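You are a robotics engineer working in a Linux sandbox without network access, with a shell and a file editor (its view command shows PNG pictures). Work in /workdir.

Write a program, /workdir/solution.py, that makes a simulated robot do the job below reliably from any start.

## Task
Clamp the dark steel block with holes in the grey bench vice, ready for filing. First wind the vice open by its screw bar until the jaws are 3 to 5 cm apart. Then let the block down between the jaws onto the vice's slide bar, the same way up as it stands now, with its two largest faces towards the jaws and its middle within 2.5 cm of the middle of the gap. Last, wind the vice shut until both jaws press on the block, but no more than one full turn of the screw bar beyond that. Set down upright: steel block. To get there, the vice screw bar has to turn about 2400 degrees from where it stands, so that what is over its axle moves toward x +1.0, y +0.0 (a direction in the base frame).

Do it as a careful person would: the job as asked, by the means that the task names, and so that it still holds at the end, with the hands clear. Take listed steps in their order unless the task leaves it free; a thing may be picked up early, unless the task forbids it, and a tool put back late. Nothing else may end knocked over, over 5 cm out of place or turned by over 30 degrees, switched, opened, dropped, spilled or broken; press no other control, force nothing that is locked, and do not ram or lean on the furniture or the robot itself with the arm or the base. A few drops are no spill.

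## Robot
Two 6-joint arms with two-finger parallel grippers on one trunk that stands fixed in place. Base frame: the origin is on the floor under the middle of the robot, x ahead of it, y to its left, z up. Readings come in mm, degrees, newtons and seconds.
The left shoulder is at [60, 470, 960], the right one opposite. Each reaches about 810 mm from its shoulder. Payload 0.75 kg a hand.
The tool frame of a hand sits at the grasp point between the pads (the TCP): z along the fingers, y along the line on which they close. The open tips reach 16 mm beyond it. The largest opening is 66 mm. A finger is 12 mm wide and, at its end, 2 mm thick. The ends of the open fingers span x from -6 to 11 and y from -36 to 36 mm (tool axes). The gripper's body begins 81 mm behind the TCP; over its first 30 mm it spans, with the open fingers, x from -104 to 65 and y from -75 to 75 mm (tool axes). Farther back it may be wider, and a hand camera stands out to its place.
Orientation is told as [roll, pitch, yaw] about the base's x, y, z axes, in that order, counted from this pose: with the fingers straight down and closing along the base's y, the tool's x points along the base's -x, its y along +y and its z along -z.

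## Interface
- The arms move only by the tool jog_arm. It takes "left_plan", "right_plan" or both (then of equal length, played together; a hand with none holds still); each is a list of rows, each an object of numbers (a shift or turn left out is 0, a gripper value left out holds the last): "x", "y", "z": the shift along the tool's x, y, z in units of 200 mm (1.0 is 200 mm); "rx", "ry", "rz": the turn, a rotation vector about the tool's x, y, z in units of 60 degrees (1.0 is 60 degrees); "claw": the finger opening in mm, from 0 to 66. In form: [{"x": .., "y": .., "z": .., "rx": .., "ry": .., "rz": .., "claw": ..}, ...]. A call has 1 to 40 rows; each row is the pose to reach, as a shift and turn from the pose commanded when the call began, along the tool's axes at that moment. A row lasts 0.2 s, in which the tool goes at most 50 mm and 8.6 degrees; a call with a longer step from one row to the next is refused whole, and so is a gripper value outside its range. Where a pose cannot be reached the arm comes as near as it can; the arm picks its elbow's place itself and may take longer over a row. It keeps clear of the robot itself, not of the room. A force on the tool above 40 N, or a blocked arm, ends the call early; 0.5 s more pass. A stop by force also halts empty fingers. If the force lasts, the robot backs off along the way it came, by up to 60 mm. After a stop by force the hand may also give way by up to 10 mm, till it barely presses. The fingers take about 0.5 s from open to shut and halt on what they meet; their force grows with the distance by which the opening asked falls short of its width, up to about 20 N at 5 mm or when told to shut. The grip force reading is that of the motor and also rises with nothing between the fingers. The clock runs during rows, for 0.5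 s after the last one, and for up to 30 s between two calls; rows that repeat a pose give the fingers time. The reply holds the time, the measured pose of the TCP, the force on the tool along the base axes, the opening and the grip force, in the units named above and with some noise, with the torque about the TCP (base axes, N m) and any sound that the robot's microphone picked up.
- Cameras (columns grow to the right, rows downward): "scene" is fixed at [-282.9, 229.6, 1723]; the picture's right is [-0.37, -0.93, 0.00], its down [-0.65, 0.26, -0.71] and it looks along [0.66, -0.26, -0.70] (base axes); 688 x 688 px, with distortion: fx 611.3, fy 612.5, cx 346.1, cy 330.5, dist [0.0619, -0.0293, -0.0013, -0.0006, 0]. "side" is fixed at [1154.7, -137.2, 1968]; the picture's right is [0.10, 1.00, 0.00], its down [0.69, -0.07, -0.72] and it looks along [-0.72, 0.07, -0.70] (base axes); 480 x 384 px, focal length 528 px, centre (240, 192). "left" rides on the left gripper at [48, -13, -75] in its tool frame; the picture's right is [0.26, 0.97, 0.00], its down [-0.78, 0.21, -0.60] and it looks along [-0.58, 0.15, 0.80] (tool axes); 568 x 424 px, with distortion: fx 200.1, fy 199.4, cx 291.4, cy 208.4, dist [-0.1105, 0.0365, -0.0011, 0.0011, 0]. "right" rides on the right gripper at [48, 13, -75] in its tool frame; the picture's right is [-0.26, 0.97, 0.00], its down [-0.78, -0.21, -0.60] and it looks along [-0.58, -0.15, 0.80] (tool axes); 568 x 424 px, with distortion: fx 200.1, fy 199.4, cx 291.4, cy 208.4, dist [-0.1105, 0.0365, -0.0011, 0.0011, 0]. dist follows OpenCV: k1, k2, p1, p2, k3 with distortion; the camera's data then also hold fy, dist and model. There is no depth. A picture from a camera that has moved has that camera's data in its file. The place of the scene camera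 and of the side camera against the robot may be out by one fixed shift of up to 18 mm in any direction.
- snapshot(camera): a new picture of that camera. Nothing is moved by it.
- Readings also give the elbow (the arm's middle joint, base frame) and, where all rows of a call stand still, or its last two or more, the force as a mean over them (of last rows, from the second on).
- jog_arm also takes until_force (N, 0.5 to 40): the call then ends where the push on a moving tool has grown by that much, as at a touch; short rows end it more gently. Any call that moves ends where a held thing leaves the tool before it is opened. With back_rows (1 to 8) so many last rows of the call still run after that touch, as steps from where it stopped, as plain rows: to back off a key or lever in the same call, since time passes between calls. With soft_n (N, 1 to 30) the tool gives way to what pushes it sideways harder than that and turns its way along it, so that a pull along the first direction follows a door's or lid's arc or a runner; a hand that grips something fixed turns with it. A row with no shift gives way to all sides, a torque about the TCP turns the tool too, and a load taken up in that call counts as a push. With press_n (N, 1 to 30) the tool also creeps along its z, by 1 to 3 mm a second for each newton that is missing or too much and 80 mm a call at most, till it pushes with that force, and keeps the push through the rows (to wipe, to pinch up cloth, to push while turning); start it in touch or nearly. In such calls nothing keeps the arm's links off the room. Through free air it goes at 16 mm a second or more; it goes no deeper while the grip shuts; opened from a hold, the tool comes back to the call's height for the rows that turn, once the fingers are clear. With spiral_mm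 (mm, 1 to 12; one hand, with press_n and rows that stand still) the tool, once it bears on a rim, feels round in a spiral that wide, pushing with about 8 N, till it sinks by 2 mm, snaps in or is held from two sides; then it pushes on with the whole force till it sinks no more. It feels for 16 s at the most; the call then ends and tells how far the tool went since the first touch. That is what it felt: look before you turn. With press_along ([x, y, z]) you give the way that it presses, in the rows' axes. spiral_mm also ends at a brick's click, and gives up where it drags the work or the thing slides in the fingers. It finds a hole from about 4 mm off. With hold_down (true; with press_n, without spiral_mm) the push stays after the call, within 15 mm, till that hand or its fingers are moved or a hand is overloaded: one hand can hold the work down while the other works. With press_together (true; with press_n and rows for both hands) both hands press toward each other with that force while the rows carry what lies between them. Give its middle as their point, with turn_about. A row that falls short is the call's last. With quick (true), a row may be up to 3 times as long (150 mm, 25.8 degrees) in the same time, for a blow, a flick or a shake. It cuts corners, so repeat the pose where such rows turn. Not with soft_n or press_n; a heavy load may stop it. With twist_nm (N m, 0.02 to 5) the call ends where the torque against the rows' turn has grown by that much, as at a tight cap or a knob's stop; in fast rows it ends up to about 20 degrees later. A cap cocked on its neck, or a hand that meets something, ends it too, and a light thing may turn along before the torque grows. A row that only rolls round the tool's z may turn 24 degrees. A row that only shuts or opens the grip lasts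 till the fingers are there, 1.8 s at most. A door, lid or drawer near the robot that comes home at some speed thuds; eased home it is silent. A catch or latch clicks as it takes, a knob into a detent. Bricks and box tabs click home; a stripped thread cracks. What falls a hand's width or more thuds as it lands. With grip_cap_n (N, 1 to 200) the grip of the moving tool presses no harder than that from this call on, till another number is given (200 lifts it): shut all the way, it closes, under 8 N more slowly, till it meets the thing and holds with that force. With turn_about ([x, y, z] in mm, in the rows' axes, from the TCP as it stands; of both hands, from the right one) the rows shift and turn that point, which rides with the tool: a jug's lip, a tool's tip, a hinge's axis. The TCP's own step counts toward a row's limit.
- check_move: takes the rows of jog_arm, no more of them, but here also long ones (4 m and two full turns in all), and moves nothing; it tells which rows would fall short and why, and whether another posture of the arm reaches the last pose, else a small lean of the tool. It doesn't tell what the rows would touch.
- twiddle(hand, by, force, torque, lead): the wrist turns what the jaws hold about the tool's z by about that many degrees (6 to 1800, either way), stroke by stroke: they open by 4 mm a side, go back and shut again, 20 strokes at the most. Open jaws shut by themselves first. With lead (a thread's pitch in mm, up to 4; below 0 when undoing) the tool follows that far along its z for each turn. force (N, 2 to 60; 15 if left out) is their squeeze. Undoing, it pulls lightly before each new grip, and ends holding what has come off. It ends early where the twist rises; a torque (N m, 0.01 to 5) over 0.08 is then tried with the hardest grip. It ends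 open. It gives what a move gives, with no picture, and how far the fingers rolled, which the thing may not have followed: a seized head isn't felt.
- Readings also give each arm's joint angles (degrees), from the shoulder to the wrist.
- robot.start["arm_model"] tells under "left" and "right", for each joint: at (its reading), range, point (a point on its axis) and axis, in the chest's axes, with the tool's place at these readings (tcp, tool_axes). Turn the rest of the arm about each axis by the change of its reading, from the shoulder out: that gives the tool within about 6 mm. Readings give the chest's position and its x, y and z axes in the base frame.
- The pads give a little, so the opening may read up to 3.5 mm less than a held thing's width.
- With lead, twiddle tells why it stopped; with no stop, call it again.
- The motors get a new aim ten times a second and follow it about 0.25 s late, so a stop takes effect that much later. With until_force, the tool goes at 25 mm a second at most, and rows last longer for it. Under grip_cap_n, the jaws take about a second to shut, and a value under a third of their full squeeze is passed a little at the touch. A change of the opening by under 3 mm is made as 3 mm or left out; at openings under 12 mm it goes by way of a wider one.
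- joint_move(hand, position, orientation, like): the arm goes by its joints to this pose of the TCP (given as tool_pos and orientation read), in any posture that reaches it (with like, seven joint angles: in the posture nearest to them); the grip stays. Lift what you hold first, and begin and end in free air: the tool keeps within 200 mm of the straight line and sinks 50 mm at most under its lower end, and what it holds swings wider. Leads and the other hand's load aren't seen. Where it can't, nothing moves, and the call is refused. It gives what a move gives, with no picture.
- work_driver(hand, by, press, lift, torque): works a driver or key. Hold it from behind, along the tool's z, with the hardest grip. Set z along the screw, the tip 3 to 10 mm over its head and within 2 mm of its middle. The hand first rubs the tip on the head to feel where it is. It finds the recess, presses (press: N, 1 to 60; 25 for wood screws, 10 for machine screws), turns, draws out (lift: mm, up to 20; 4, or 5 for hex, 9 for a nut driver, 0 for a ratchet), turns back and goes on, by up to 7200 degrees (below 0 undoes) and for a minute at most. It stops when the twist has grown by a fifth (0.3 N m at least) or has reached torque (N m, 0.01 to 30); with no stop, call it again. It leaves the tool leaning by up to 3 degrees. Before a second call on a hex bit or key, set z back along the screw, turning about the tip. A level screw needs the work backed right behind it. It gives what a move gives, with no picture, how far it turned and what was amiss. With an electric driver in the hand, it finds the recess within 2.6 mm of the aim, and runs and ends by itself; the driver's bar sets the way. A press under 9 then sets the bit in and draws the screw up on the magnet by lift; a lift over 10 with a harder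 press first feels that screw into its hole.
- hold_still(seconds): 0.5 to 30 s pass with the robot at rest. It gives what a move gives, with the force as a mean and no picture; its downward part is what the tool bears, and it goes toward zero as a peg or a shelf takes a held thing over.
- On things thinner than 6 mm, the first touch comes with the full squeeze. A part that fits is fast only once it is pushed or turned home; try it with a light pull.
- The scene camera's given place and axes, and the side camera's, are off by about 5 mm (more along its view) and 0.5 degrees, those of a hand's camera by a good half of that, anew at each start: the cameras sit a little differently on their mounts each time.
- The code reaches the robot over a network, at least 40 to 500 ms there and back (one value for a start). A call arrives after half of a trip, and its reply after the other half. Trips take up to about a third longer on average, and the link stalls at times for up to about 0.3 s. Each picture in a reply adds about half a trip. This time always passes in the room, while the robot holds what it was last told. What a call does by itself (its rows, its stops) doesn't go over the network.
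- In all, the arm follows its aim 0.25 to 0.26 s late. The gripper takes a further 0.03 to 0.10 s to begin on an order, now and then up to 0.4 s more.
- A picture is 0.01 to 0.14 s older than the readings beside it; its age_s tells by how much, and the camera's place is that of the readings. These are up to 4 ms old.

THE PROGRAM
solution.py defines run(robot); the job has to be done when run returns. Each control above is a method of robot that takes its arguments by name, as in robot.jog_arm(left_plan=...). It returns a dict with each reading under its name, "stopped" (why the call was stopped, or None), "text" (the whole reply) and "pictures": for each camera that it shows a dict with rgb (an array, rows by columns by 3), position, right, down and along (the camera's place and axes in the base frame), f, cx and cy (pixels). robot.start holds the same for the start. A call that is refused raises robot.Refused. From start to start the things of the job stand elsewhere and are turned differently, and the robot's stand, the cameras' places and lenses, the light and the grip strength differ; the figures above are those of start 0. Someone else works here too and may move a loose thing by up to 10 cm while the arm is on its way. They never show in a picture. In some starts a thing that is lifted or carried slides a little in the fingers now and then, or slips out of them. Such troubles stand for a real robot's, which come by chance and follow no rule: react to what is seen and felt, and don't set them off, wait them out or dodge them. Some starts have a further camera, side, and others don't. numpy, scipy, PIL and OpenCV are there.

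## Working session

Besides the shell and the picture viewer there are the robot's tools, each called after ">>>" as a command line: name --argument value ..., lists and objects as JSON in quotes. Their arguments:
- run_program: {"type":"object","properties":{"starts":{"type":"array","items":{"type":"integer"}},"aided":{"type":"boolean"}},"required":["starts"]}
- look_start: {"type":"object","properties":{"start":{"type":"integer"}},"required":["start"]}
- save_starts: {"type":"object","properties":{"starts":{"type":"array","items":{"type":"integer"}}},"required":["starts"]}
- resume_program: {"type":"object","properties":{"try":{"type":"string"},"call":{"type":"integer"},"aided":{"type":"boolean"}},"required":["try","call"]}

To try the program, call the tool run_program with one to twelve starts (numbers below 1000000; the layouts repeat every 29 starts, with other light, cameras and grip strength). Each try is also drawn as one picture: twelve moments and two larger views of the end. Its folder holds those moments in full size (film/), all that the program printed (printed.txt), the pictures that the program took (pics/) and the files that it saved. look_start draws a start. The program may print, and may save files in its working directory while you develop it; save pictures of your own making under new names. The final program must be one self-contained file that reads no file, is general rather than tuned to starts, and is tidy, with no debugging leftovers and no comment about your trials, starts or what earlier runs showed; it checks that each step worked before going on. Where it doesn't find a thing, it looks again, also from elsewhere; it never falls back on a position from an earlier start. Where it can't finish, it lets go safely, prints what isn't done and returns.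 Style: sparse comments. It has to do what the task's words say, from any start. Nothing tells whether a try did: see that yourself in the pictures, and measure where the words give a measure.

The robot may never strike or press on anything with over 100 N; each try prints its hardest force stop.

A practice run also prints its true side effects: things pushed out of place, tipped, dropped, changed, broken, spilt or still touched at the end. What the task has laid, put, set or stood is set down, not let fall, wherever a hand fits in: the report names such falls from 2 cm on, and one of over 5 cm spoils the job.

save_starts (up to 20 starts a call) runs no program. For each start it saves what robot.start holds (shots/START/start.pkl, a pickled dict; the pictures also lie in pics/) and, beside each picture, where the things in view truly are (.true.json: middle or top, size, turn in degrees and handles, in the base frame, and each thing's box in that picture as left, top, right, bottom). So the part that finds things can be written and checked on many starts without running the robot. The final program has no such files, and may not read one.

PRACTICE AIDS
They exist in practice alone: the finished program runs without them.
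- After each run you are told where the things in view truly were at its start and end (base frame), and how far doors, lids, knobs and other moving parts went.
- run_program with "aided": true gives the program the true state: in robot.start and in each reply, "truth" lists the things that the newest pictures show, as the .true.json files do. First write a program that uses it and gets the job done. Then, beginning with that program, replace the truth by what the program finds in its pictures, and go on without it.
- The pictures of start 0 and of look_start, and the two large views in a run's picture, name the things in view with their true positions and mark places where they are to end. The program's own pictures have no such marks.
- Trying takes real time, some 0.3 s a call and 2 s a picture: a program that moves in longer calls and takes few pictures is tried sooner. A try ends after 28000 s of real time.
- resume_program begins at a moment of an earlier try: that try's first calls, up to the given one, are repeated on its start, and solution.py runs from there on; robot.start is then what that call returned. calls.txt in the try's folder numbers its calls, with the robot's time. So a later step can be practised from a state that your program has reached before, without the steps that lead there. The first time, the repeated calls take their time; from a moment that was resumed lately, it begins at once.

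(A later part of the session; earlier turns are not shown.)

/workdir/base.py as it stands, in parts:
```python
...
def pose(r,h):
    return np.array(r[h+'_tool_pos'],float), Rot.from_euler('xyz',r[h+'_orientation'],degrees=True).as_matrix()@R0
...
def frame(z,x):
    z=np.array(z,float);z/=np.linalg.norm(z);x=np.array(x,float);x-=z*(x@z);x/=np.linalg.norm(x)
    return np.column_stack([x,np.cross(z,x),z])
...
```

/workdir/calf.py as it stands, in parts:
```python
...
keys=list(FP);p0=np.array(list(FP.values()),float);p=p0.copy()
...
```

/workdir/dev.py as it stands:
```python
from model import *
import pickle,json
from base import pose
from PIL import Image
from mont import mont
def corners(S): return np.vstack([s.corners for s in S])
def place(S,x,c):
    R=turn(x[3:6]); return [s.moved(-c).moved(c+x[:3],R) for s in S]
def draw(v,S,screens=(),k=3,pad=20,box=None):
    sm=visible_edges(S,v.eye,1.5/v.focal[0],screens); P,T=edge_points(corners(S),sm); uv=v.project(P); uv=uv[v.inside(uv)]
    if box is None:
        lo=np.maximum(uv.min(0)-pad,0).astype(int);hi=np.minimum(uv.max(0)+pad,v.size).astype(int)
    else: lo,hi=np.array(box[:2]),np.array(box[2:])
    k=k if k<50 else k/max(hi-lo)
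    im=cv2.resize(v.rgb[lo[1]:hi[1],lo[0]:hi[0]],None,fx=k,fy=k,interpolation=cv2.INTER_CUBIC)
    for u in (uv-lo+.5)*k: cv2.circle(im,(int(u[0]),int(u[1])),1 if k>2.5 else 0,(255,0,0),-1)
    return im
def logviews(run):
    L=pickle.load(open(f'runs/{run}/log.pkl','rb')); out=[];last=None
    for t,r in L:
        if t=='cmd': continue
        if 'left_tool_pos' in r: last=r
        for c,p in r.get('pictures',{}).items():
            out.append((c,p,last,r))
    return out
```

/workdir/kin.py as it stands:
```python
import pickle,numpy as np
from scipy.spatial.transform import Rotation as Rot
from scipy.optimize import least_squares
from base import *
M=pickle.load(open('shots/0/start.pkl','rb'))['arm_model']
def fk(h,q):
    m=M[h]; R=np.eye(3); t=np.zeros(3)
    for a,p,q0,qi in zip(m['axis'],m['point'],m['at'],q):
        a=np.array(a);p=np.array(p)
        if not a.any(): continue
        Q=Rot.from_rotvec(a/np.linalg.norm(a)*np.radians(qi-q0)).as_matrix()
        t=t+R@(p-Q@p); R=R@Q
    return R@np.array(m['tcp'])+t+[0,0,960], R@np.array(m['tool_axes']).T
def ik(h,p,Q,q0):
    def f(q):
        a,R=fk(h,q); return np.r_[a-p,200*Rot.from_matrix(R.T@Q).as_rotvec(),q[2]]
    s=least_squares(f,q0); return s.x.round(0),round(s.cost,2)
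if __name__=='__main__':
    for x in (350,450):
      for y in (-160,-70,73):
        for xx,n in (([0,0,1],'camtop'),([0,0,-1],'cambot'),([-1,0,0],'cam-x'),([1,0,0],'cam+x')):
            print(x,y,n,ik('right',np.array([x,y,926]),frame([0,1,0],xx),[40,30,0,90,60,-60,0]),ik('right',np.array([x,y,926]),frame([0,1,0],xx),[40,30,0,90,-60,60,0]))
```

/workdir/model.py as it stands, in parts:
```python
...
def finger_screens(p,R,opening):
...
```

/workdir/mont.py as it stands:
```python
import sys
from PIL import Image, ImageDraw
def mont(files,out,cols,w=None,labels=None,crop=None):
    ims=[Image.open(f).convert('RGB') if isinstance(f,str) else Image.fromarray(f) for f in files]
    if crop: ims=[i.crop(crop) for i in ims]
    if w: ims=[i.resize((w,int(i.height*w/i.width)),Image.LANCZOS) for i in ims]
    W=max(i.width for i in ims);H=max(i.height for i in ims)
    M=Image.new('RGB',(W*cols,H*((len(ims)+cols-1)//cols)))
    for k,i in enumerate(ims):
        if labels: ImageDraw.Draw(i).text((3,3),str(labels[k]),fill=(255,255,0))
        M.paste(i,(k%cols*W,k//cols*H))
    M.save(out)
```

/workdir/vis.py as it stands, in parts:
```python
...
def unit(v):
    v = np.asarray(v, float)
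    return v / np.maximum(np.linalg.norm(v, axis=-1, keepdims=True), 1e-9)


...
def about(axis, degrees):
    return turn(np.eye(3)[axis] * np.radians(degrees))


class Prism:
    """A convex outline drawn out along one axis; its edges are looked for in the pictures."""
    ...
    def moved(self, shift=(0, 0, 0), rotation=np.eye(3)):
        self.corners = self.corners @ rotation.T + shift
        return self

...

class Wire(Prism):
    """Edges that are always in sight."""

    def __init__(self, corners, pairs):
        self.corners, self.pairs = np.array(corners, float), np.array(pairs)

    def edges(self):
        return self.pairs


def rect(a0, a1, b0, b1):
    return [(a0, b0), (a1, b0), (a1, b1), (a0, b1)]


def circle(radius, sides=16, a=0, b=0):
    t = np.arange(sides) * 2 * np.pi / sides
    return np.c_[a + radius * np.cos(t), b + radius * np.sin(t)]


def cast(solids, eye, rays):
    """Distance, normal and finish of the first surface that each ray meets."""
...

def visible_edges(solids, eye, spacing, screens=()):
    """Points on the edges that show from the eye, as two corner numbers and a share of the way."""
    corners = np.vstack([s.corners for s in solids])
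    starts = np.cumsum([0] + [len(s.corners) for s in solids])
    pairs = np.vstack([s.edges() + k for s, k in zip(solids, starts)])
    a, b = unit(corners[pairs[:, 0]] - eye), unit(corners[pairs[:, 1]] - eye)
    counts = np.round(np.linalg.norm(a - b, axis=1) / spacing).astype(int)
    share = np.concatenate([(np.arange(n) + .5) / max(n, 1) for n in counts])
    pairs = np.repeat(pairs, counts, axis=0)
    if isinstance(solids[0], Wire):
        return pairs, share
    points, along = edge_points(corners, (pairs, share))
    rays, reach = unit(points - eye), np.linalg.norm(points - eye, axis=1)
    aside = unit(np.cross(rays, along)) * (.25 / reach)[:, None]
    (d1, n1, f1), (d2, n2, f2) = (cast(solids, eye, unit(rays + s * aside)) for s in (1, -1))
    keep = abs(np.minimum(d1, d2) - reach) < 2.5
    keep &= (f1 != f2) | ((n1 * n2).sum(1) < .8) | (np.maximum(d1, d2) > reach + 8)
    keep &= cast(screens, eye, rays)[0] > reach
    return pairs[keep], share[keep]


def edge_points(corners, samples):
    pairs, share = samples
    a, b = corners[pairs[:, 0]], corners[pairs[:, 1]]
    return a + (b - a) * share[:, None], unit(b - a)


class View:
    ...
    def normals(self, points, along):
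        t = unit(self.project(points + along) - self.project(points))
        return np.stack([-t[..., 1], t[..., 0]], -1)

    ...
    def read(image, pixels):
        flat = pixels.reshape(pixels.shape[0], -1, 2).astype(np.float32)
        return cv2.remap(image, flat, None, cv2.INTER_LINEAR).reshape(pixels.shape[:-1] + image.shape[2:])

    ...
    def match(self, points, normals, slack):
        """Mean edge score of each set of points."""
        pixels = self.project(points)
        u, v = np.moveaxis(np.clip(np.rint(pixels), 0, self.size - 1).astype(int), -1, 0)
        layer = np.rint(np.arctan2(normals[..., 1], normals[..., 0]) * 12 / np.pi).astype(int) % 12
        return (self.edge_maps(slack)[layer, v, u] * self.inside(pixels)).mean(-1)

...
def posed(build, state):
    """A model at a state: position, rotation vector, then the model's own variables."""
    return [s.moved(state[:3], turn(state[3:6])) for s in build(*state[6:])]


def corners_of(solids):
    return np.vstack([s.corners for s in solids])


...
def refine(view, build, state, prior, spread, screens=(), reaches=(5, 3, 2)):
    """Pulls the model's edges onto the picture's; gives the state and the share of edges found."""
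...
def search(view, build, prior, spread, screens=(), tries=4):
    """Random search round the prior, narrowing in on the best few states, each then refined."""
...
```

View /workdir/start0/pics/000_scene.png

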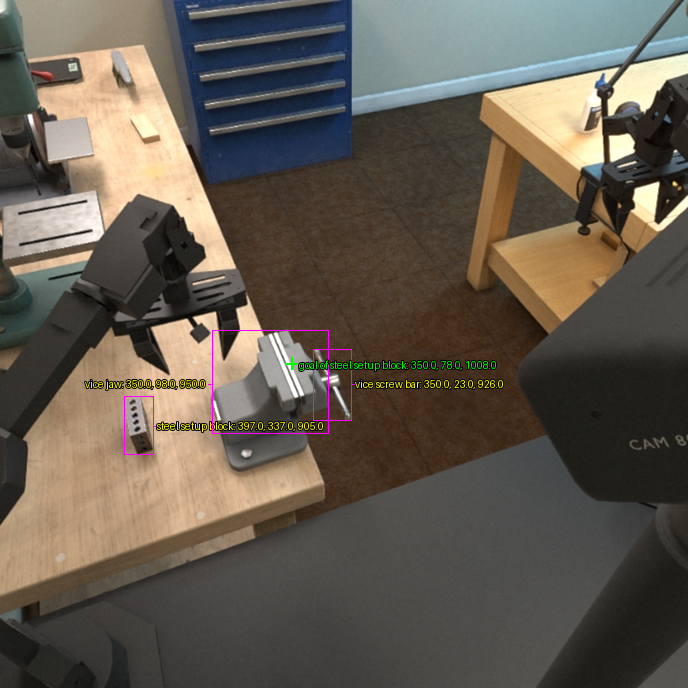

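View /workdir/start0/pics/000_left.png

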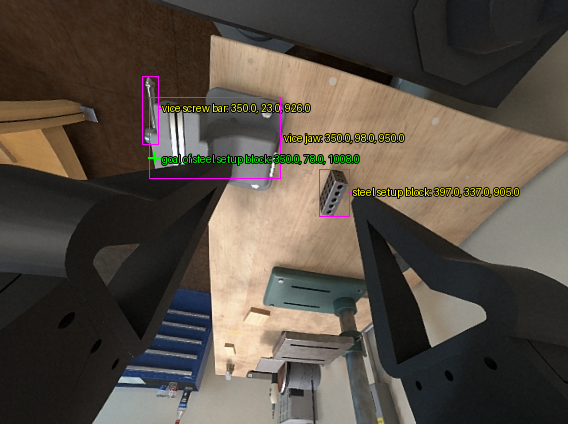

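```bash
cd /workdir; cat t1.py t2.py calf.py; cat shots/0/pics/000_scene.true.json | head -80; python -c "
import pickle
s=pickle.load(open('shots/0/start.pkl','rb'))
print(s.keys()); print(s['arm_model']); print({k:v for k,v in s['pictures']['left'].items() if k!='rgb'})"
```

```text
from dev import *
import time
def tr(r,n): return [t for t in r['truth'] if t['name']==n][0]
data=[]
for run in ('003_start0','004_start0','005_start0'):
    for c,p,last,r in logviews(run):
        try: ang=tr(r,'vice screw bar')['now']
        except: continue
        sc=[]
        if c in('left','right'): sc=finger_screens(*pose(last,c),last[c+'_opening'])
        data.append((c,p,sc,np.array([350,98,926.]),ang/60,ang))
for s in range(40):
    d=pickle.load(open(f'shots/{s}/start.pkl','rb'))
    T=[t for t in json.load(open(f'shots/{s}/pics/000_scene.true.json'))['things'] if t['name']=='vice jaw'][0]['centre']
    for c in ('scene','left'):
        data.append((c,d['pictures'][c],finger_screens(*pose(d,c),66) if c=='left' else [],np.array([T[0],T[1],926.]),0,0))
out=[];ims=[];lab=[]
for i,(c,p,sc,o,gap,ang) in enumerate(data):
    v=View(p); t=time.time()
    build=lambda:[s.moved([0,0,-46]) for s in vice(PAR,gap,ang)]
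    spread=np.array([14,14,14,.05,.05,.05]) if c in('left','right') else np.array([12,12,12,.01,.01,.01])
    x,q=search(v,build,np.r_[o,0,0,0],spread,sc)
    print(i,c,(x[:3]-o).round(1),np.degrees(x[3:]).round(1),round(q,2),round(time.time()-t,2))
    out.append((c,p,sc,o,gap,ang,x,q))
    if q>0: ims.append(draw(v,posed(build,x),sc,k=440));lab.append(f'{i} {q:.2f}')
pickle.dump(out,open('fits.pkl','wb'))
mont(ims[:12],'v/a.png',4,None,lab);mont(ims[34:46],'v/b.png',4,None,lab[34:])
from kin import *
import re
def ik2(h,p,Q,q0):
    def f(q):
        a,R=fk(h,q); return np.r_[a-p,200*Rot.from_matrix(R.T@Q).as_rotvec(),q[2]]
    return least_squares(f,q0).x
np.set_printoptions(suppress=True,linewidth=150)
for run in ('004_start0','005_start0'):
    L=pickle.load(open(f'runs/{run}/log.pkl','rb')); prev=None;n=0;last=None
    for t,r in L:
        if t=='cmd':
            p,Q,q=r; qc=ik2('right',p,Q,q); qm=ik2('right',*pose(last,'right'),q)
            print((qc-qm).round(1),'moved',(np.array(q)-prev).round(1),'fk-q',(qm-q).round(1)); n+=1
            if n>8: break
        elif 'right_joint angles' in r:
            prev=np.array((last or r)['right_joint angles']); last=r
L=pickle.load(open('runs/003_start0/log.pkl','rb'))
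hub=np.array([350,23,926.]);blk=np.array([397,337,905.]);Q=frame([0,1,0],[0,0,1])
C=[('right',hub+d,Q) for d in ([0,-200,80],[0,-120,40],[0,-100,0],[0,-50,0],[60,-60,60],[-60,-60,60],[0,-60,120],[0,-150,60])]+[('left',hub+d,R0) for d in([-40,80,170],[-100,80,130],[20,80,130],[-40,200,130])]+[('left',blk+d,R0) for d in([-30,0,150],[0,0,80])]
last=pickle.load(open('shots/0/start.pkl','rb'))
for (h,p,Q),(t,r) in zip(C,[x for x in L if x[0]!='snap']):
    q=r[h+'_joint angles'];qc=ik2(h,p,Q,q); qm=ik2(h,*pose(r,h),q)
    print(h,(qc-qm).round(1),'moved',(np.array(q)-last[h+'_joint angles']).round(1),(pose(r,h)[0]-p).round(1)); last=r
from dev import *
FP=dict(enumerate(np.array([[8.4,-.6,12.4],[0.1,-1.6,10.8],[17.5,18,-30],[-15,3.3,-38],[1.8,1.6,-4.9],[-9.5,4.4,-38]]).ravel()))
def fingers(p,o):
    c=np.array(list(p.values())).reshape(-1,3)+[0,o/2,0]
    return [Wire(c*[1,s,1],[(0,1),(0,2),(1,3),(4,5)] if o>60 else [(0,2)]) for s in(-1,1)]
def roots(o): return []
def toolview(pic,r,h):
    v=View(pic);p,R=pose(r,h); v.eye=R.T@(v.eye-p); v.axes=R.T@v.axes; return v
G=[]
for s in range(40):
    d=pickle.load(open(f'shots/{s}/start.pkl','rb'))
    for h in('left','right'):
        g=[(toolview(d['pictures'][h],d,h),66)]; g[0][0].eye=np.array([48,13 if h=='right' else -13,-75.])+(g[0][0].eye-[48,13 if h=='right' else -13,-75.])
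        if s==0:
            for run in('003_start0','004_start0'):
                for c,p,last,r in logviews(run):
                    if c==h:
                        v=View(p);v.eye=g[0][0].eye;v.axes=g[0][0].axes; g.append((v,last[h+'_opening']))
        G.append(g)
keys=list(FP);p0=np.array(list(FP.values()),float);p=p0.copy()
sp=np.array([2,2,2,.005,.005,.005])
X=[]
for g in G:
    v,o=g[0]; x,q=search(v,lambda:fingers(FP,o),np.zeros(6),sp,roots(o),2); X.append(x); v.maps={}
for it,reach in enumerate((5,4,3,3,2,2)):
    H=np.eye(len(p))/2.**2; gg=(p0-p)/2.**2; keep=[];Q=[]
    for g,x in zip(G,X):
        A=0;bb=0
        for v,o in g:
            build=lambda*a:fingers(dict(zip(keys,a)),o)
            P,T,S=outline(v,build,np.r_[x,p],roots(o),3)
            if len(P)<5: continue
            uv=v.project(P);n=v.normals(P,T)
            small=np.r_[[.1]*3,[1e-3]*3,[.1]*len(p)]
            J=((v.project(P+S*small[:,None,None])-uv)*n).sum(-1).T/small
            sh,cl=v.nearest_edges(uv,n,reach)
            w=cl/(1+(sh/(.35*reach))**2)*.2
            A=A+J.T@(J*w[:,None]);bb=bb+J.T@(w*sh);Q.append((cl*np.exp(-(sh/1.2)**2)).mean())
        A[:6,:6]+=np.diag(sp**-2.);bb[:6]+=-x/sp**2
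        Ai=np.linalg.inv(A[:6,:6])
        H+=A[6:,6:]-A[6:,:6]@Ai@A[:6,6:]; gg+=bb[6:]-A[6:,:6]@Ai@bb[:6]
        keep.append((Ai,A[:6,6:],bb[:6]))
    d=np.linalg.solve(H,gg);p+=d
    X=[x+Ai@(b6-B@d) for x,(Ai,B,b6) in zip(X,keep)]
    print(it,np.mean(Q),np.min(Q),flush=True)
FP=dict(zip(keys,p.round(1).tolist()));print(p.reshape(-1,3).round(1).tolist(),np.sqrt(np.diag(np.linalg.inv(H))).round(1))
X=np.array(X);print(X.mean(0).round(2),X.std(0).round(3),X[:2].round(2))
mont([draw(G[i][j][0],posed(lambda:fingers(FP,G[i][j][1]),X[i]),roots(G[i][j][1]),k=1.4,box=(70,130,500,340)) for i,j in((0,0),(1,0),(1,3),(1,-1),(6,0),(9,0))],'v/a.png',3)
{"time_s": 0.0, "things": [{"name": "vice screw bar", "centre": [350.0, 23.0, 926.0], "handles": [[350.0, 21.0, 926.0]], "moves": "turns", "axis": [0.0, 1.0, 0.0], "pivot": [350.0, 39.0, 926.0], "now": -0.0, "shut_open": [0.0, 200.0], "box": [313, 349, 351, 420]}, {"name": "steel setup block", "centre": [397.0, 337.0, 905.0], "size": [76.0, 25.0, 51.0], "yaw": 0.0, "tilt": 0, "foot_top_z": [880.0, 931.0], "box": [124, 396, 153, 454]}, {"name": "vice jaw", "centre": [350.0, 98.0, 950.0], "moves": "slides", "axis": [0.0, -1.0, 0.0], "now": -0.0, "shut_open": [0.0, 80.0], "box": [212, 330, 328, 433]}]}dict_keys(['stopped', 'text', 'time_s', 'left_tool_pos', 'left_orientation', 'left_force', 'left_torque', 'left_opening', 'left_grasp_force', 'left_joint angles', 'left_elbow', 'right_tool_pos', 'right_orientation', 'right_force', 'right_torque', 'right_opening', 'right_grasp_force', 'right_joint angles', 'right_elbow', 'chest position', 'chest axes', 'pictures', 'arm_model'])
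{'left': {'at': [48.85, -4.73, 0.0, 75.82, -0.01, 109.44, 48.73], 'range': [[-175.0, 175.0], [-104.0, 70.0], [0.0, 0.0], [2.0, 178.0], [-175.0, 175.0], [-105.0, 126.0], [-175.0, 175.0]], 'point': [[60.0, 470.0, -48.0], [60.0, 470.0, 0.0], [60.0, 470.0, 0.0], [82.8, 443.9, 303.9], [207.3, 301.5, 368.7], [269.5, 230.2, 401.1], [268.9, 231.0, 296.4]], 'axis': [[0.0, 0.0, -1.0], [0.753, 0.658, 0.0], [0.0, 0.0, 0.0], [0.753, 0.658, 0.0], [-0.6225, 0.7123, -0.3241], [0.7529, 0.6581, 0.0002], [0.0058, -0.007, 1.0]], 'slides': [False, False, False, False, False, False, False], 'tcp': [268.4, 231.6, 201.4], 'tool_axes': [[-1.0, 0.0011, 0.0051], [0.0012, 1.0, 0.007], [-0.005, 0.007, -1.0]]}, 'right': {'at': [-0.14, -19.33, 0.0, 90.72, 0.15, 108.89, -0.21], 'range': [[-175.0, 175.0], [-104.0, 70.0], [0.0, 0.0], [2.0, 178.0], [-175.0, 175.0], [-105.0, 126.0], [-175.0, 175.0]], 'point': [[60.0, -470.0, -48.1], [60.0, -470.0, 0.0], [60.0, -470.0, 0.0], [16.9, -469.9, 302.8], [206.4, -470.4, 366.6], [301.2, -470.6, 398.5], [300.7, -470.3, 293.8]], 'axis': [[0.0, 0.0, 1.0], [0.0025, 1.0, 0.0], [0.0, 0.0, 0.0], [0.0025, 1.0, 0.0], [0.9477, -0.0024, 0.3191], [0.0016, 1.0, 0.0025], [-0.0048, 0.0025, -1.0]], 'slides': [False, False, False, False, False, False, False], 'tcp': [300.3, -470.1, 198.8], 'tool_axes': [[-1.0, -0.0012, 0.004], [-0.0012, 1.0, 0.0025], [-0.004, 0.0025, -1.0]]}}
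{'position': array([ 220.6,  218.8, 1236.3]), 'right': array([-0.254 ,  0.9671,  0.0075]), 'down': array([0.7799, 0.2002, 0.5931]), 'along': array([ 0.5721,  0.1564, -0.8051]), 'f': 200.1, 'cx': 291.4, 'cy': 208.4, 'fy': 199.4, 'dist': array([-0.1105,  0.0365, -0.0011,  0.0011,  0.    ]), 'model': 'radial', 'age_s': 0.078}
```

```bash
cd /workdir; rm fits.pkl; python - <<'E'
import re
s=open('vis.py').read()
old=s[s.index('class Wire'):s.index('def rect')]
new='''class Wire(Prism):
    """Lines that show wherever nothing lies before them."""

    def __init__(self, corners, pairs):
        self.corners, self.pairs = np.array(corners, float), np.array(pairs)

    def edges(self):
        return self.pairs


'''
s=s.replace(old,new)
old=s[s.index('def visible_edges'):s.index('def edge_points')]
new='''def visible_edges(parts, eye, spacing, screens=()):
    """Points on the edges that show from the eye, as two corner numbers and a share of the way."""
    corners = corners_of(parts)
    starts = np.cumsum([0] + [len(s.corners) for s in parts])
    pairs = np.vstack([s.edges() + k for s, k in zip(parts, starts)])
    drawn = np.repeat([isinstance(s, Wire) for s in parts], [len(s.edges()) for s in parts])
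    a, b = unit(corners[pairs[:, 0]] - eye), unit(corners[pairs[:, 1]] - eye)
    counts = np.round(np.linalg.norm(a - b, axis=1) / spacing).astype(int)
    pairs, drawn = np.repeat(pairs, counts, axis=0), np.repeat(drawn, counts)
    share = (np.arange(len(pairs)) - np.repeat(np.cumsum(counts) - counts, counts) + .5) / np.repeat(counts, counts)
    points, along = edge_points(corners, (pairs, share))
    rays, reach = unit(points - eye), np.linalg.norm(points - eye, axis=1)
    aside = unit(np.cross(rays, along)) * (.25 / reach)[:, None]
    solids = [s for s in parts if not isinstance(s, Wire)]
    (d1, n1, f1), (d2, n2, f2) = (cast(solids, eye, unit(rays + s * aside)) for s in (1, -1))
    creased = (f1 != f2) | ((n1 * n2).sum(1) < .8) | (np.maximum(d1, d2) > reach + 8)
    keep = np.where(drawn, np.minimum(d1, d2) > reach - 1, creased & (abs(np.minimum(d1, d2) - reach) < 2.5))
    keep &= cast(screens, eye, rays)[0] > reach
    return pairs[keep], share[keep]


'''
s=s.replace(old,new)
open('vis.py','w').write(s)
E
cat > calb.py <<'E'
from dev import *
def block(L=76.2,T=25.4,H=50.8,px=14.5,pz=16,r=4.5):
    ring=circle(r,8)
    xs=np.arange(-2,3)*px; zs=np.arange(-1,2)*pz
    holes=[np.insert(ring+(x,0),2,s*H/2,axis=1) for x in xs for s in(-1,1)]
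    holes+=[np.insert(ring+(x,z),1,s*T/2,axis=1) for x in xs for z in zs for s in(-1,1)]
    holes+=[np.insert(ring+(0,z),0,s*L/2,axis=1) for z in zs for s in(-1,1)]
    i=np.arange(8*len(holes))
    return [Prism(rect(-L/2,L/2,-T/2,T/2),2,-H/2,H/2),Wire(np.vstack(holes),np.c_[i,i-i%8+(i+1)%8])]
if __name__=='__main__':
  ims=[]
  for run in('003_start0','004_start0','005_start0'):
    for c,p,last,r in logviews(run):
        if c!='left': continue
        v=View(p); sc=finger_screens(*pose(last,c),last[c+'_opening'])
        o=np.array([402,346,905.])
        if np.linalg.norm(v.eye-o)>330: continue
        x,q=search(v,block,np.r_[o,0,0,0],np.array([8,8,8,.04,.04,.04]),sc)
        if q==0: continue
        pr=np.r_[x,76.2,25.4,50.8,14.5,16,4.5]
        x2,q2=refine(v,block,pr,pr,np.array([8,8,8,.04,.04,.04,.01,.3,.5,1,1,1]),sc,(3,2,2))
        print(run,np.linalg.norm(v.eye-o).round(),round(q,2),round(q2,2),x2[:3].round(1),np.degrees(x2[3:6]).round(1),x2[6:].round(2))
        ims.append(draw(v,posed(block,x2),sc,k=440))
  mont(ims,'v/a.png',4)
E
python calb.py
```

```text
003_start0 235.0 0.88 0.9 [398.3 343.6 904.3] [0.9 0.5 0.8] [76.2  25.55 50.79 14.26 16.    4.49]
003_start0 170.0 0.86 0.89 [399.8 343.  904.1] [ 1.4 -0.5  0.6] [76.2  25.49 50.8  14.23 16.    4.47]
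```

View /workdir/v/a.png

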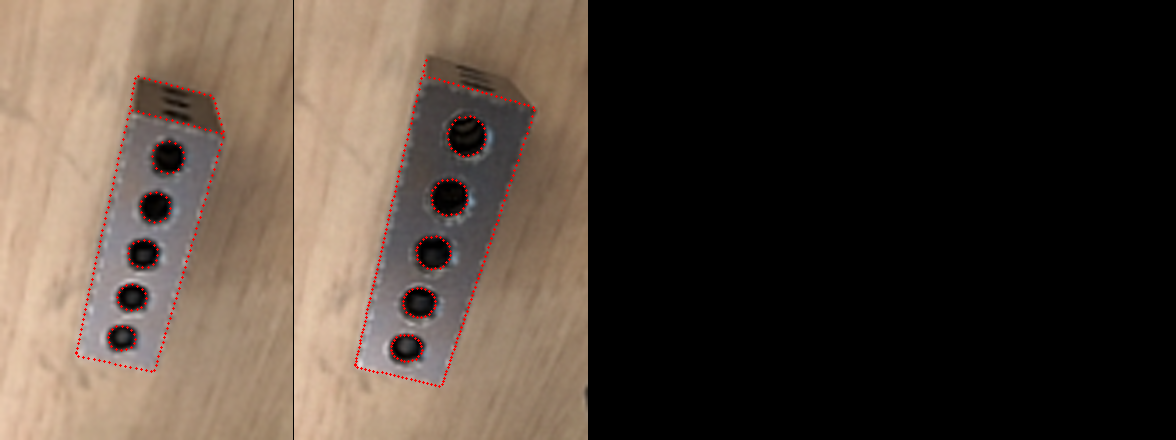

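```bash
cd /workdir; cat > things.py <<'E'
from vis import *
# ---
BLOCK = np.array([76.2, 25.4, 50.8])
AXIS_HEIGHT = 46
JAW_TOP = 77.7
SLIDE_TOP = 14.7
FACE = 1.5
LEAD = 6


def vice(travel=0, angle=0):
    """The bench vice: x along the jaws, y along the screw to the fixed jaw, the origin on the screw between the shut jaws."""
    arc = circle(19.8, 12)[:4]
    foot = np.vstack([arc + [65.4, 101.7], arc[::-1] * [-1, 1] + [-65.4, 101.7],
                      -arc + [-65.4, 11.2], arc[::-1] * [1, -1] + [65.4, 11.2]])
    fixed = [Prism(foot, 2, -AXIS_HEIGHT, -34.7),
             Prism(rect(10.5, 115.4, -36, 22), 0, -38.4, 38.4),
             Prism([(10.5, 21), (62.1, 21), (37.5, JAW_TOP), (10.5, JAW_TOP)], 0, -38.4, 38.4),
             Prism(rect(7.7, 26.5, 51.1, JAW_TOP), 0, -71.3, 71.3),
             Prism(rect(FACE, 7.7, 54.1, JAW_TOP), 0, -71.6, 71.6, 1),
             *(Prism(circle(8.3, 12, x, 91.5), 2, -34.7, -25.2, 1) for x in (-67.3, 67.3))]
    bar = [Prism(circle(4.5, 12), 0, -72.1, 72.1, 1),
           Prism(circle(5.7, 12), 0, 72.1, 79.7, 1),
           Prism(circle(5.7, 12), 0, -79.7, -72.1, 1)]
    moving = [Prism([(-9.1, -16.1), (-9.1, 46.2), (-42.2, 46.2), (-56.3, 23), (-56.3, -16.1)], 0, -36.9, 36.9),
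              Prism([(-9.1, 45), (-9.1, JAW_TOP), (-34.5, JAW_TOP), (-42.2, 45)], 0, -36.9, 36.9),
              Prism(rect(-25.7, -7.5, 51.1, JAW_TOP), 0, -71.3, 71.3),
              Prism(rect(-7.5, -FACE, 54.1, JAW_TOP), 0, -71.6, 71.6, 1),
              Prism(rect(-10, 110, -18.3, SLIDE_TOP), 0, -21.4, 21.4, 1),
              Prism(circle(13.9), 1, -87.2, -56.3, 1),
              *(s.moved([0, -75.1, 0], about(1, angle)) for s in bar)]
    return fixed + [s.moved([0, -travel, 0]) for s in moving]


def block():
    """The steel block about its middle, with its holes."""
    (x, y, z), ring = BLOCK / 2, circle(4.5, 8)
    columns, rows = np.arange(-2, 3) * 14.3, np.arange(-1, 2) * 15.9
    holes = [np.insert(ring + (c, 0), 2, s * z, axis=1) for c in columns for s in (-1, 1)]
    holes += [np.insert(ring + (c, r), 1, s * y, axis=1) for c in columns for r in rows for s in (-1, 1)]
    holes += [np.insert(ring + (0, r), 0, s * x, axis=1) for r in rows for s in (-1, 1)]
    i = np.arange(8 * len(holes))
    return [Prism(rect(-x, x, -y, y), 2, -z, z), Wire(np.vstack(holes), np.c_[i, i - i % 8 + (i + 1) % 8])]


def finger_edges(opening):
    corners = np.array([[9.4, -.9, 14.3], [.2, -1.4, 12.3], [17.7, 19.4, -29.4],
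                        [-17.5, 3.5, -37.1], [3, .6, -5.4], [-8.8, 3.8, -38.3]]) + [0, opening / 2, 0]
    return [Wire(corners * [1, s, 1], [(0, 1), (0, 2), (1, 3), (4, 5)]) for s in (-1, 1)]


def finger_screens(opening):
    """Rather more than the fingers fill, in the tool's frame."""
    screens = []
    for side in (-1, 1):
        finger = Prism([(-3, 21), (-3, -70), (50, -70), (45, -25), (5, 21)], 0, -14, 12)
        finger.corners[finger.corners[:, 2] < 0, 0] *= 1.5
        screens.append(finger.moved([0, opening / 2, 0]).moved(rotation=np.diag([1, side, 1])))
    return screens


def sweep(view, build, low, high, height, yaws, pitch, screens=(), keep=4):
    """Tries a model upright all over a level patch; gives the likeliest states that lie apart."""
    tile = np.arange(-60, 60, pitch) + pitch / 2
    shifts = np.array([(x, y, 0) for x in tile for y in tile])
    marks, states = [], []
    for x in np.arange(low[0] + 60, high[0] + 60, 120):
        for y in np.arange(low[1] + 60, high[1] + 60, 120):
            for yaw in np.radians(yaws):
                state = np.array([x, y, height, 0, 0, yaw])
                parts = posed(build, state)
                points, along = edge_points(corners_of(parts), visible_edges(parts, view.eye, 3 / view.focal[0]))
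                if len(points) > 15:
                    marks.append(view.match(points + shifts[:, None], view.normals(points, along), 1.5))
                    states.append(state + np.c_[shifts, 0 * shifts])
    if not marks:
        return []
    states = np.vstack(states)[np.argsort(-np.concatenate(marks))]
    best = []
    while len(best) < keep and len(states):
        best.append(states[0])
        states = states[np.linalg.norm(states[:, :3] - states[0, :3], axis=1) > 25]
    return best
E
cat > t3.py <<'E'
from dev import draw,pickle,json,pose,mont
from things import *
import time,sys
for s in range(int(sys.argv[1]),40,2):
    d=pickle.load(open(f'shots/{s}/start.pkl','rb'))
    T={t['name']:np.array(t['centre']) for c in('scene','left') for t in json.load(open(f'shots/{s}/pics/000_{c}.true.json'))['things']}
    v=View(d['pictures']['scene']);t=time.time()
    C=sweep(v,vice,(220,-120),(580,300),926,[-24,-16,-8,0,8,16,24],6)
    t1=time.time()-t
    F=[search(v,vice,c,np.array([8,8,12,.01,.01,.06]),(),2) for c in C]
    o=np.r_[T['vice jaw'][:2],926]
    print(s,'vice',round(t1,1),round(time.time()-t,1),[((x[:3]-o).round().tolist(),round(q,2)) for x,q in F[:3]],end=' ');t=time.time()
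    C=sweep(v,block,(260,120),(620,560),905,range(0,180,10),4,keep=6)
    t1=time.time()-t
    F=[refine(v,block,c,c,np.array([4,4,4,.01,.01,.1]),(),(2,2)) for c in C]
    o=T.get('steel setup block',0)
    print('\n   block',round(t1,1),round(time.time()-t,1),[(int(np.linalg.norm(x[:3]-o)),round(q,2)) for x,q in F],flush=True)
E
export OMP_NUM_THREADS=1; (python t3.py 0 > v/o0.txt &  python t3.py 1 > v/o1.txt; wait); cat v/o0.txt v/o1.txt | sed 's/np.float64//g'
```

```text
0 vice 3.9 7.7 [([8.0, -18.0, 10.0], (0.72)), ([7.0, -17.0, 12.0], (0.72)), ([5.0, -17.0, 15.0], (0.71))] 
   block 4.4 4.5 [(22, (0.83)), (21, (0.57)), (47, (0.48)), (226, (0.32)), (302, (0.28)), (191, (0.28))]
2 vice 3.9 6.4 [([-4.0, -4.0, -1.0], (0.64)), ([-5.0, -4.0, -3.0], (0.64)), ([-3.0, -5.0, 1.0], (0.64))] 
   block 2.6 2.7 [(6, (0.83)), (34, (0.49)), (23, (0.47)), (186, (0.21)), (21, (0.3)), (184, (0.22))]
4 vice 3.6 7.1 [([10.0, -16.0, -3.0], (0.7)), ([9.0, -15.0, -5.0], (0.69)), ([12.0, -16.0, -1.0], (0.69))] 
   block 3.2 3.2 [(18, (0.77)), (257, (0.39)), (233, (0.33)), (21, (0.45)), (274, (0.27)), (41, (0.38))]
6 vice 3.8 6.5 [([-9.0, 6.0, -2.0], (0.67)), ([-11.0, 6.0, -5.0], (0.67)), ([-8.0, 6.0, 0.0], (0.66))] 
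   block 3.5 3.6 [(11, (0.75)), (36, (0.45)), (22, (0.44)), (151, (0.22)), (197, (0.2)), (290, (0.32))]
8 vice 3.4 5.8 [([-6.0, 0.0, 9.0], (0.64)), ([-16.0, 0.0, 0.0], (0.62)), ([0.0, -0.0, 15.0], (0.65))] 
   block 3.7 3.8 [(15, (0.69)), (41, (0.4)), (16, (0.41)), (145, (0.28)), (113, (0.36)), (78, (0.28))]
10 vice 3.6 6.3 [([9.0, -1.0, 8.0], (0.62)), ([65.0, -84.0, 7.0], (0.24)), ([-3.0, -55.0, -7.0], (0.24))] 
   block 2.1 2.2 [(9, (0.81)), (257, (0.35)), (283, (0.33)), (24, (0.35)), (183, (0.32)), (264, (0.31))]
12 vice 3.7 6.5 [([12.0, 12.0, 7.0], (0.66)), ([11.0, 13.0, 5.0], (0.65)), ([91.0, -81.0, -1.0], (0.22))] 
   block 2.7 2.8 [(21, (0.8)), (28, (0.45)), (182, (0.28)), (43, (0.42)), (151, (0.3)), (41, (0.3))]
14 vice 3.7 6.3 [([2.0, -10.0, 2.0], (0.65)), ([14.0, -192.0, 1.0], (0.27)), ([1.0, -9.0, -1.0], (0.65))] 
   block 2.6 2.7 [(6, (0.8)), (33, (0.32)), (16, (0.36)), (27, (0.47)), (29, (0.3)), (239, (0.24))]
16 vice 3.9 6.8 [([-7.0, -9.0, -5.0], (0.65)), ([-9.0, -9.0, -7.0], (0.66)), ([-6.0, -9.0, -2.0], (0.65))] 
   block 3.9 4.0 [(8, (0.83)), (35, (0.42)), (216, (0.28)), (24, (0.5)), (238, (0.25)), (256, (0.27))]
18 vice 3.8 6.6 [([-4.0, 6.0, -2.0], (0.65)), ([-3.0, 6.0, -0.0], (0.65)), ([-6.0, 6.0, -3.0], (0.65))] 
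   block 3.9 4.0 [(8, (0.71)), (28, (0.38)), (27, (0.35)), (274, (0.3)), (212, (0.24)), (229, (0.26))]
20 vice 3.7 6.4 [([-1.0, -17.0, -2.0], (0.68)), ([4.0, -17.0, 3.0], (0.67)), ([-7.0, -17.0, -9.0], (0.67))] 
   block 4.0 4.0 [(15, (0.79)), (48, (0.37)), (35, (0.52)), (22, (0.34)), (257, (0.28)), (57, (0.34))]
22 vice 4.0 7.4 [([3.0, -12.0, -2.0], (0.67)), ([3.0, -13.0, -1.0], (0.66)), ([60.0, -9.0, 3.0], (0.25))] 
   block 3.8 3.9 [(13, (0.75)), (13, (0.53)), (31, (0.46)), (28, (0.49)), (36, (0.36)), (41, (0.29))]
24 vice 3.7 6.5 [([-5.0, -12.0, -3.0], (0.7)), ([-6.0, -12.0, -4.0], (0.7)), ([-4.0, -12.0, -2.0], (0.69))] 
   block 3.8 3.8 [(10, (0.79)), (30, (0.34)), (31, (0.47)), (117, (0.19)), (96, (0.18)), (73, (0.17))]
26 vice 3.6 6.6 [([3.0, -9.0, -8.0], (0.68)), ([2.0, -9.0, -10.0], (0.68)), ([4.0, -9.0, -6.0], (0.68))] 
   block 4.3 4.3 [(12, (0.76)), (40, (0.47)), (19, (0.46)), (258, (0.22)), (310, (0.22)), (197, (0.32))]
28 vice 4.0 6.9 [([3.0, 5.0, -0.0], (0.68)), ([2.0, 5.0, -1.0], (0.68)), ([4.0, 4.0, 1.0], (0.67))] 
   block 4.2 4.3 [(8, (0.71)), (170, (0.35)), (34, (0.38)), (155, (0.3)), (23, (0.4)), (49, (0.27))]
30 vice 3.5 6.1 [([11.0, 5.0, 7.0], (0.67)), ([8.0, 5.0, 1.0], (0.66)), ([-4.0, -109.0, -3.0], (0.27))] 
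   block 2.7 2.7 [(14, (0.83)), (346, (0.25)), (39, (0.45)), (172, (0.29)), (211, (0.13)), (23, (0.44))]
32 vice 4.2 6.9 [([-0.0, -2.0, 1.0], (0.68)), ([1.0, -2.0, 3.0], (0.68)), ([76.0, -2.0, -5.0], (0.3))] 
   block 3.6 3.6 [(0, (0.78)), (26, (0.47)), (29, (0.49)), (257, (0.3)), (266, (0.35)), (287, (0.27))]
34 vice 5.3 8.8 [([5.0, -20.0, 7.0], (0.67)), ([3.0, -21.0, 6.0], (0.67)), ([6.0, -20.0, 9.0], (0.66))] 
   block 4.9 5.0 [(17, (0.79)), (34, (0.46)), (31, (0.45)), (62, (0.36)), (73, (0.29)), (228, (0.23))]
36 vice 6.1 10.6 [([-17.0, -1.0, -5.0], (0.69)), ([-17.0, -1.0, -6.0], (0.68)), ([-16.0, -1.0, -3.0], (0.68))] 
   block 5.6 5.7 [(14, (0.8)), (41, (0.38)), (14, (0.44)), (40, (0.2)), (128, (0.2)), (81, (0.22))]
38 vice 5.3 8.9 [([-11.0, -6.0, -9.0], (0.69)), ([-4.0, -6.0, -3.0], (0.67)), ([-17.0, -6.0, -14.0], (0.68))] 
   block 6.3 6.4 [(5, (0.78)), (29, (0.49)), (23, (0.46)), (197, (0.26)), (265, (0.35)), (52, (0.4))]
1 vice 4.7 7.1 [([14.0, -13.0, -6.0], (0.69)), ([9.0, -13.0, -12.0], (0.69)), ([21.0, -13.0, -0.0], (0.67))] 
   block 3.4 3.5 [(25, (0.73)), (107, (0.27)), (54, (0.48)), (200, (0.32)), (165, (0.27)), (149, (0.25))]
3 vice 3.4 6.1 [([20.0, -11.0, -5.0], (0.74)), ([22.0, -11.0, -8.0], (0.73)), ([-49.0, -10.0, -14.0], (0.38))] 
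   block 3.3 3.4 [(18, (0.83)), (19, (0.44)), (212, (0.28)), (229, (0.38)), (267, (0.23)), (257, (0.28))]
5 vice 3.8 6.5 [([-16.0, 1.0, -4.0], (0.68)), ([-17.0, 1.0, -6.0], (0.68)), ([-16.0, 1.0, -2.0], (0.68))] 
   block 3.2 3.2 [(14, (0.79)), (41, (0.42)), (15, (0.48)), (165, (0.22)), (213, (0.21)), (97, (0.27))]
7 vice 4.4 7.8 [([25.0, -13.0, 2.0], (0.67)), ([26.0, -13.0, 4.0], (0.67)), ([23.0, -13.0, 0.0], (0.67))] 
   block 5.3 5.4 [(24, (0.82)), (68, (0.46)), (12, (0.37)), (49, (0.27)), (41, (0.29)), (97, (0.36))]
9 vice 3.9 7.3 [([-5.0, -14.0, 17.0], (0.61)), ([-6.0, -14.0, 15.0], (0.6)), ([-4.0, -14.0, 18.0], (0.6))] 
   block 4.2 4.3 [(16, (0.81)), (44, (0.47)), (14, (0.45)), (112, (0.15)), (177, (0.22)), (217, (0.3))]
11 vice 4.4 7.2 [([-14.0, -15.0, 1.0], (0.64)), ([-12.0, -15.0, 4.0], (0.64)), ([-16.0, -15.0, -1.0], (0.64))] 
   block 3.5 3.5 [(19, (0.77)), (18, (0.48)), (44, (0.48)), (203, (0.18)), (193, (0.24)), (215, (0.16))]
13 vice 6.4 11.5 [([6.0, 7.0, -11.0], (0.64)), ([6.0, 7.0, -11.0], (0.65)), ([6.0, 7.0, -11.0], (0.64))] 
   block 6.0 6.0 [(13, (0.72)), (15, (0.59)), (38, (0.49)), (25, (0.49)), (41, (0.39)), (40, (0.39))]
15 vice 3.5 6.0 [([-9.0, 1.0, 0.0], (0.64)), ([-7.0, 0.0, 3.0], (0.64)), ([-12.0, 1.0, -3.0], (0.64))] 
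   block 2.9 2.9 [(7, (0.77)), (283, (0.32)), (273, (0.31)), (22, (0.42)), (34, (0.48)), (174, (0.13))]
17 vice 4.2 6.6 [([-19.0, 2.0, 7.0], (0.63)), ([-20.0, 2.0, 5.0], (0.62)), ([-21.0, 2.0, 3.0], (0.62))] 
   block 2.8 2.9 [(22, (0.79)), (9, (0.44)), (49, (0.43)), (228, (0.3)), (188, (0.22)), (182, (0.27))]
19 vice 4.0 6.8 [([-12.0, -18.0, -8.0], (0.7)), ([-7.0, -18.0, -3.0], (0.69)), ([-16.0, -18.0, -12.0], (0.7))] 
   block 4.0 4.1 [(17, (0.65)), (35, (0.42)), (31, (0.43)), (62, (0.28)), (255, (0.24)), (238, (0.22))]
21 vice 3.6 6.4 [([-10.0, 3.0, 6.0], (0.67)), ([-2.0, -12.0, 16.0], (0.34)), ([-12.0, 5.0, 4.0], (0.67))] 
   block 3.2 3.3 [(23, (0.81)), (7, (0.57)), (48, (0.56)), (42, (0.34)), (64, (0.36)), (32, (0.34))]
23 vice 5.2 8.3 [([-21.0, -12.0, 3.0], (0.69)), ([-23.0, -12.0, 0.0], (0.69)), ([-19.0, -13.0, 6.0], (0.69))] 
   block 3.0 3.0 [(23, (0.79)), (259, (0.42)), (222, (0.39)), (50, (0.48)), (215, (0.26)), (205, (0.34))]
25 vice 4.6 8.1 [([-13.0, -3.0, -5.0], (0.67)), ([-12.0, -3.0, -4.0], (0.67)), ([59.0, -3.0, -16.0], (0.32))] 
   block 4.6 4.7 [(10, (0.81)), (37, (0.47)), (18, (0.46)), (38, (0.3)), (27, (0.23)), (40, (0.26))]
27 vice 4.0 7.2 [([-16.0, 5.0, 0.0], (0.65)), ([-6.0, -14.0, 12.0], (0.36)), ([-19.0, 10.0, -4.0], (0.64))] 
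   block 4.7 4.8 [(19, (0.78)), (41, (0.58)), (15, (0.55)), (30, (0.37)), (61, (0.33)), (46, (0.48))]
29 vice 5.2 9.0 [([-21.0, 13.0, -2.0], (0.67)), ([108.0, -136.0, -1.0], (0.21)), ([-22.0, 14.0, -3.0], (0.67))] 
   block 4.1 4.2 [(23, (0.75)), (48, (0.37)), (15, (0.31)), (37, (0.41)), (8, (0.33)), (74, (0.33))]
31 vice 5.1 9.0 [([-6.0, 4.0, 6.0], (0.66)), ([101.0, -138.0, -3.0], (0.24)), ([-4.0, 3.0, 8.0], (0.66))] 
   block 3.4 3.5 [(14, (0.73)), (12, (0.38)), (41, (0.31)), (31, (0.33)), (38, (0.42)), (33, (0.38))]
33 vice 6.3 11.2 [([-12.0, -6.0, -6.0], (0.68)), ([-12.0, -7.0, -6.0], (0.68)), ([-12.0, -6.0, -6.0], (0.68))] 
   block 7.1 7.3 [(17, (0.73)), (40, (0.5)), (23, (0.48)), (16, (0.35)), (44, (0.3)), (44, (0.33))]
35 vice 5.4 9.2 [([-12.0, -3.0, 0.0], (0.69)), ([-7.0, -3.0, 5.0], (0.68)), ([-19.0, -3.0, -5.0], (0.68))] 
   block 6.6 6.7 [(10, (0.74)), (36, (0.45)), (22, (0.39)), (230, (0.28)), (54, (0.38)), (65, (0.33))]
37 vice 3.9 6.9 [([-22.0, -9.0, -1.0], (0.64)), ([-20.0, -9.0, 2.0], (0.63)), ([-23.0, -9.0, -4.0], (0.64))] 
   block 3.0 3.2 [(25, (0.79)), (6, (0.43)), (53, (0.48)), (313, (0.26)), (326, (0.25)), (160, (0.27))]
39 vice 5.6 8.2 [([-21.0, -7.0, 0.0], (0.66)), ([-18.0, -7.0, 3.0], (0.66)), ([-24.0, -7.0, -3.0], (0.66))] 
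   block 4.2 4.3 [(21, (0.75)), (48, (0.46)), (11, (0.44)), (151, (0.36)), (204, (0.28)), (135, (0.35))]
```

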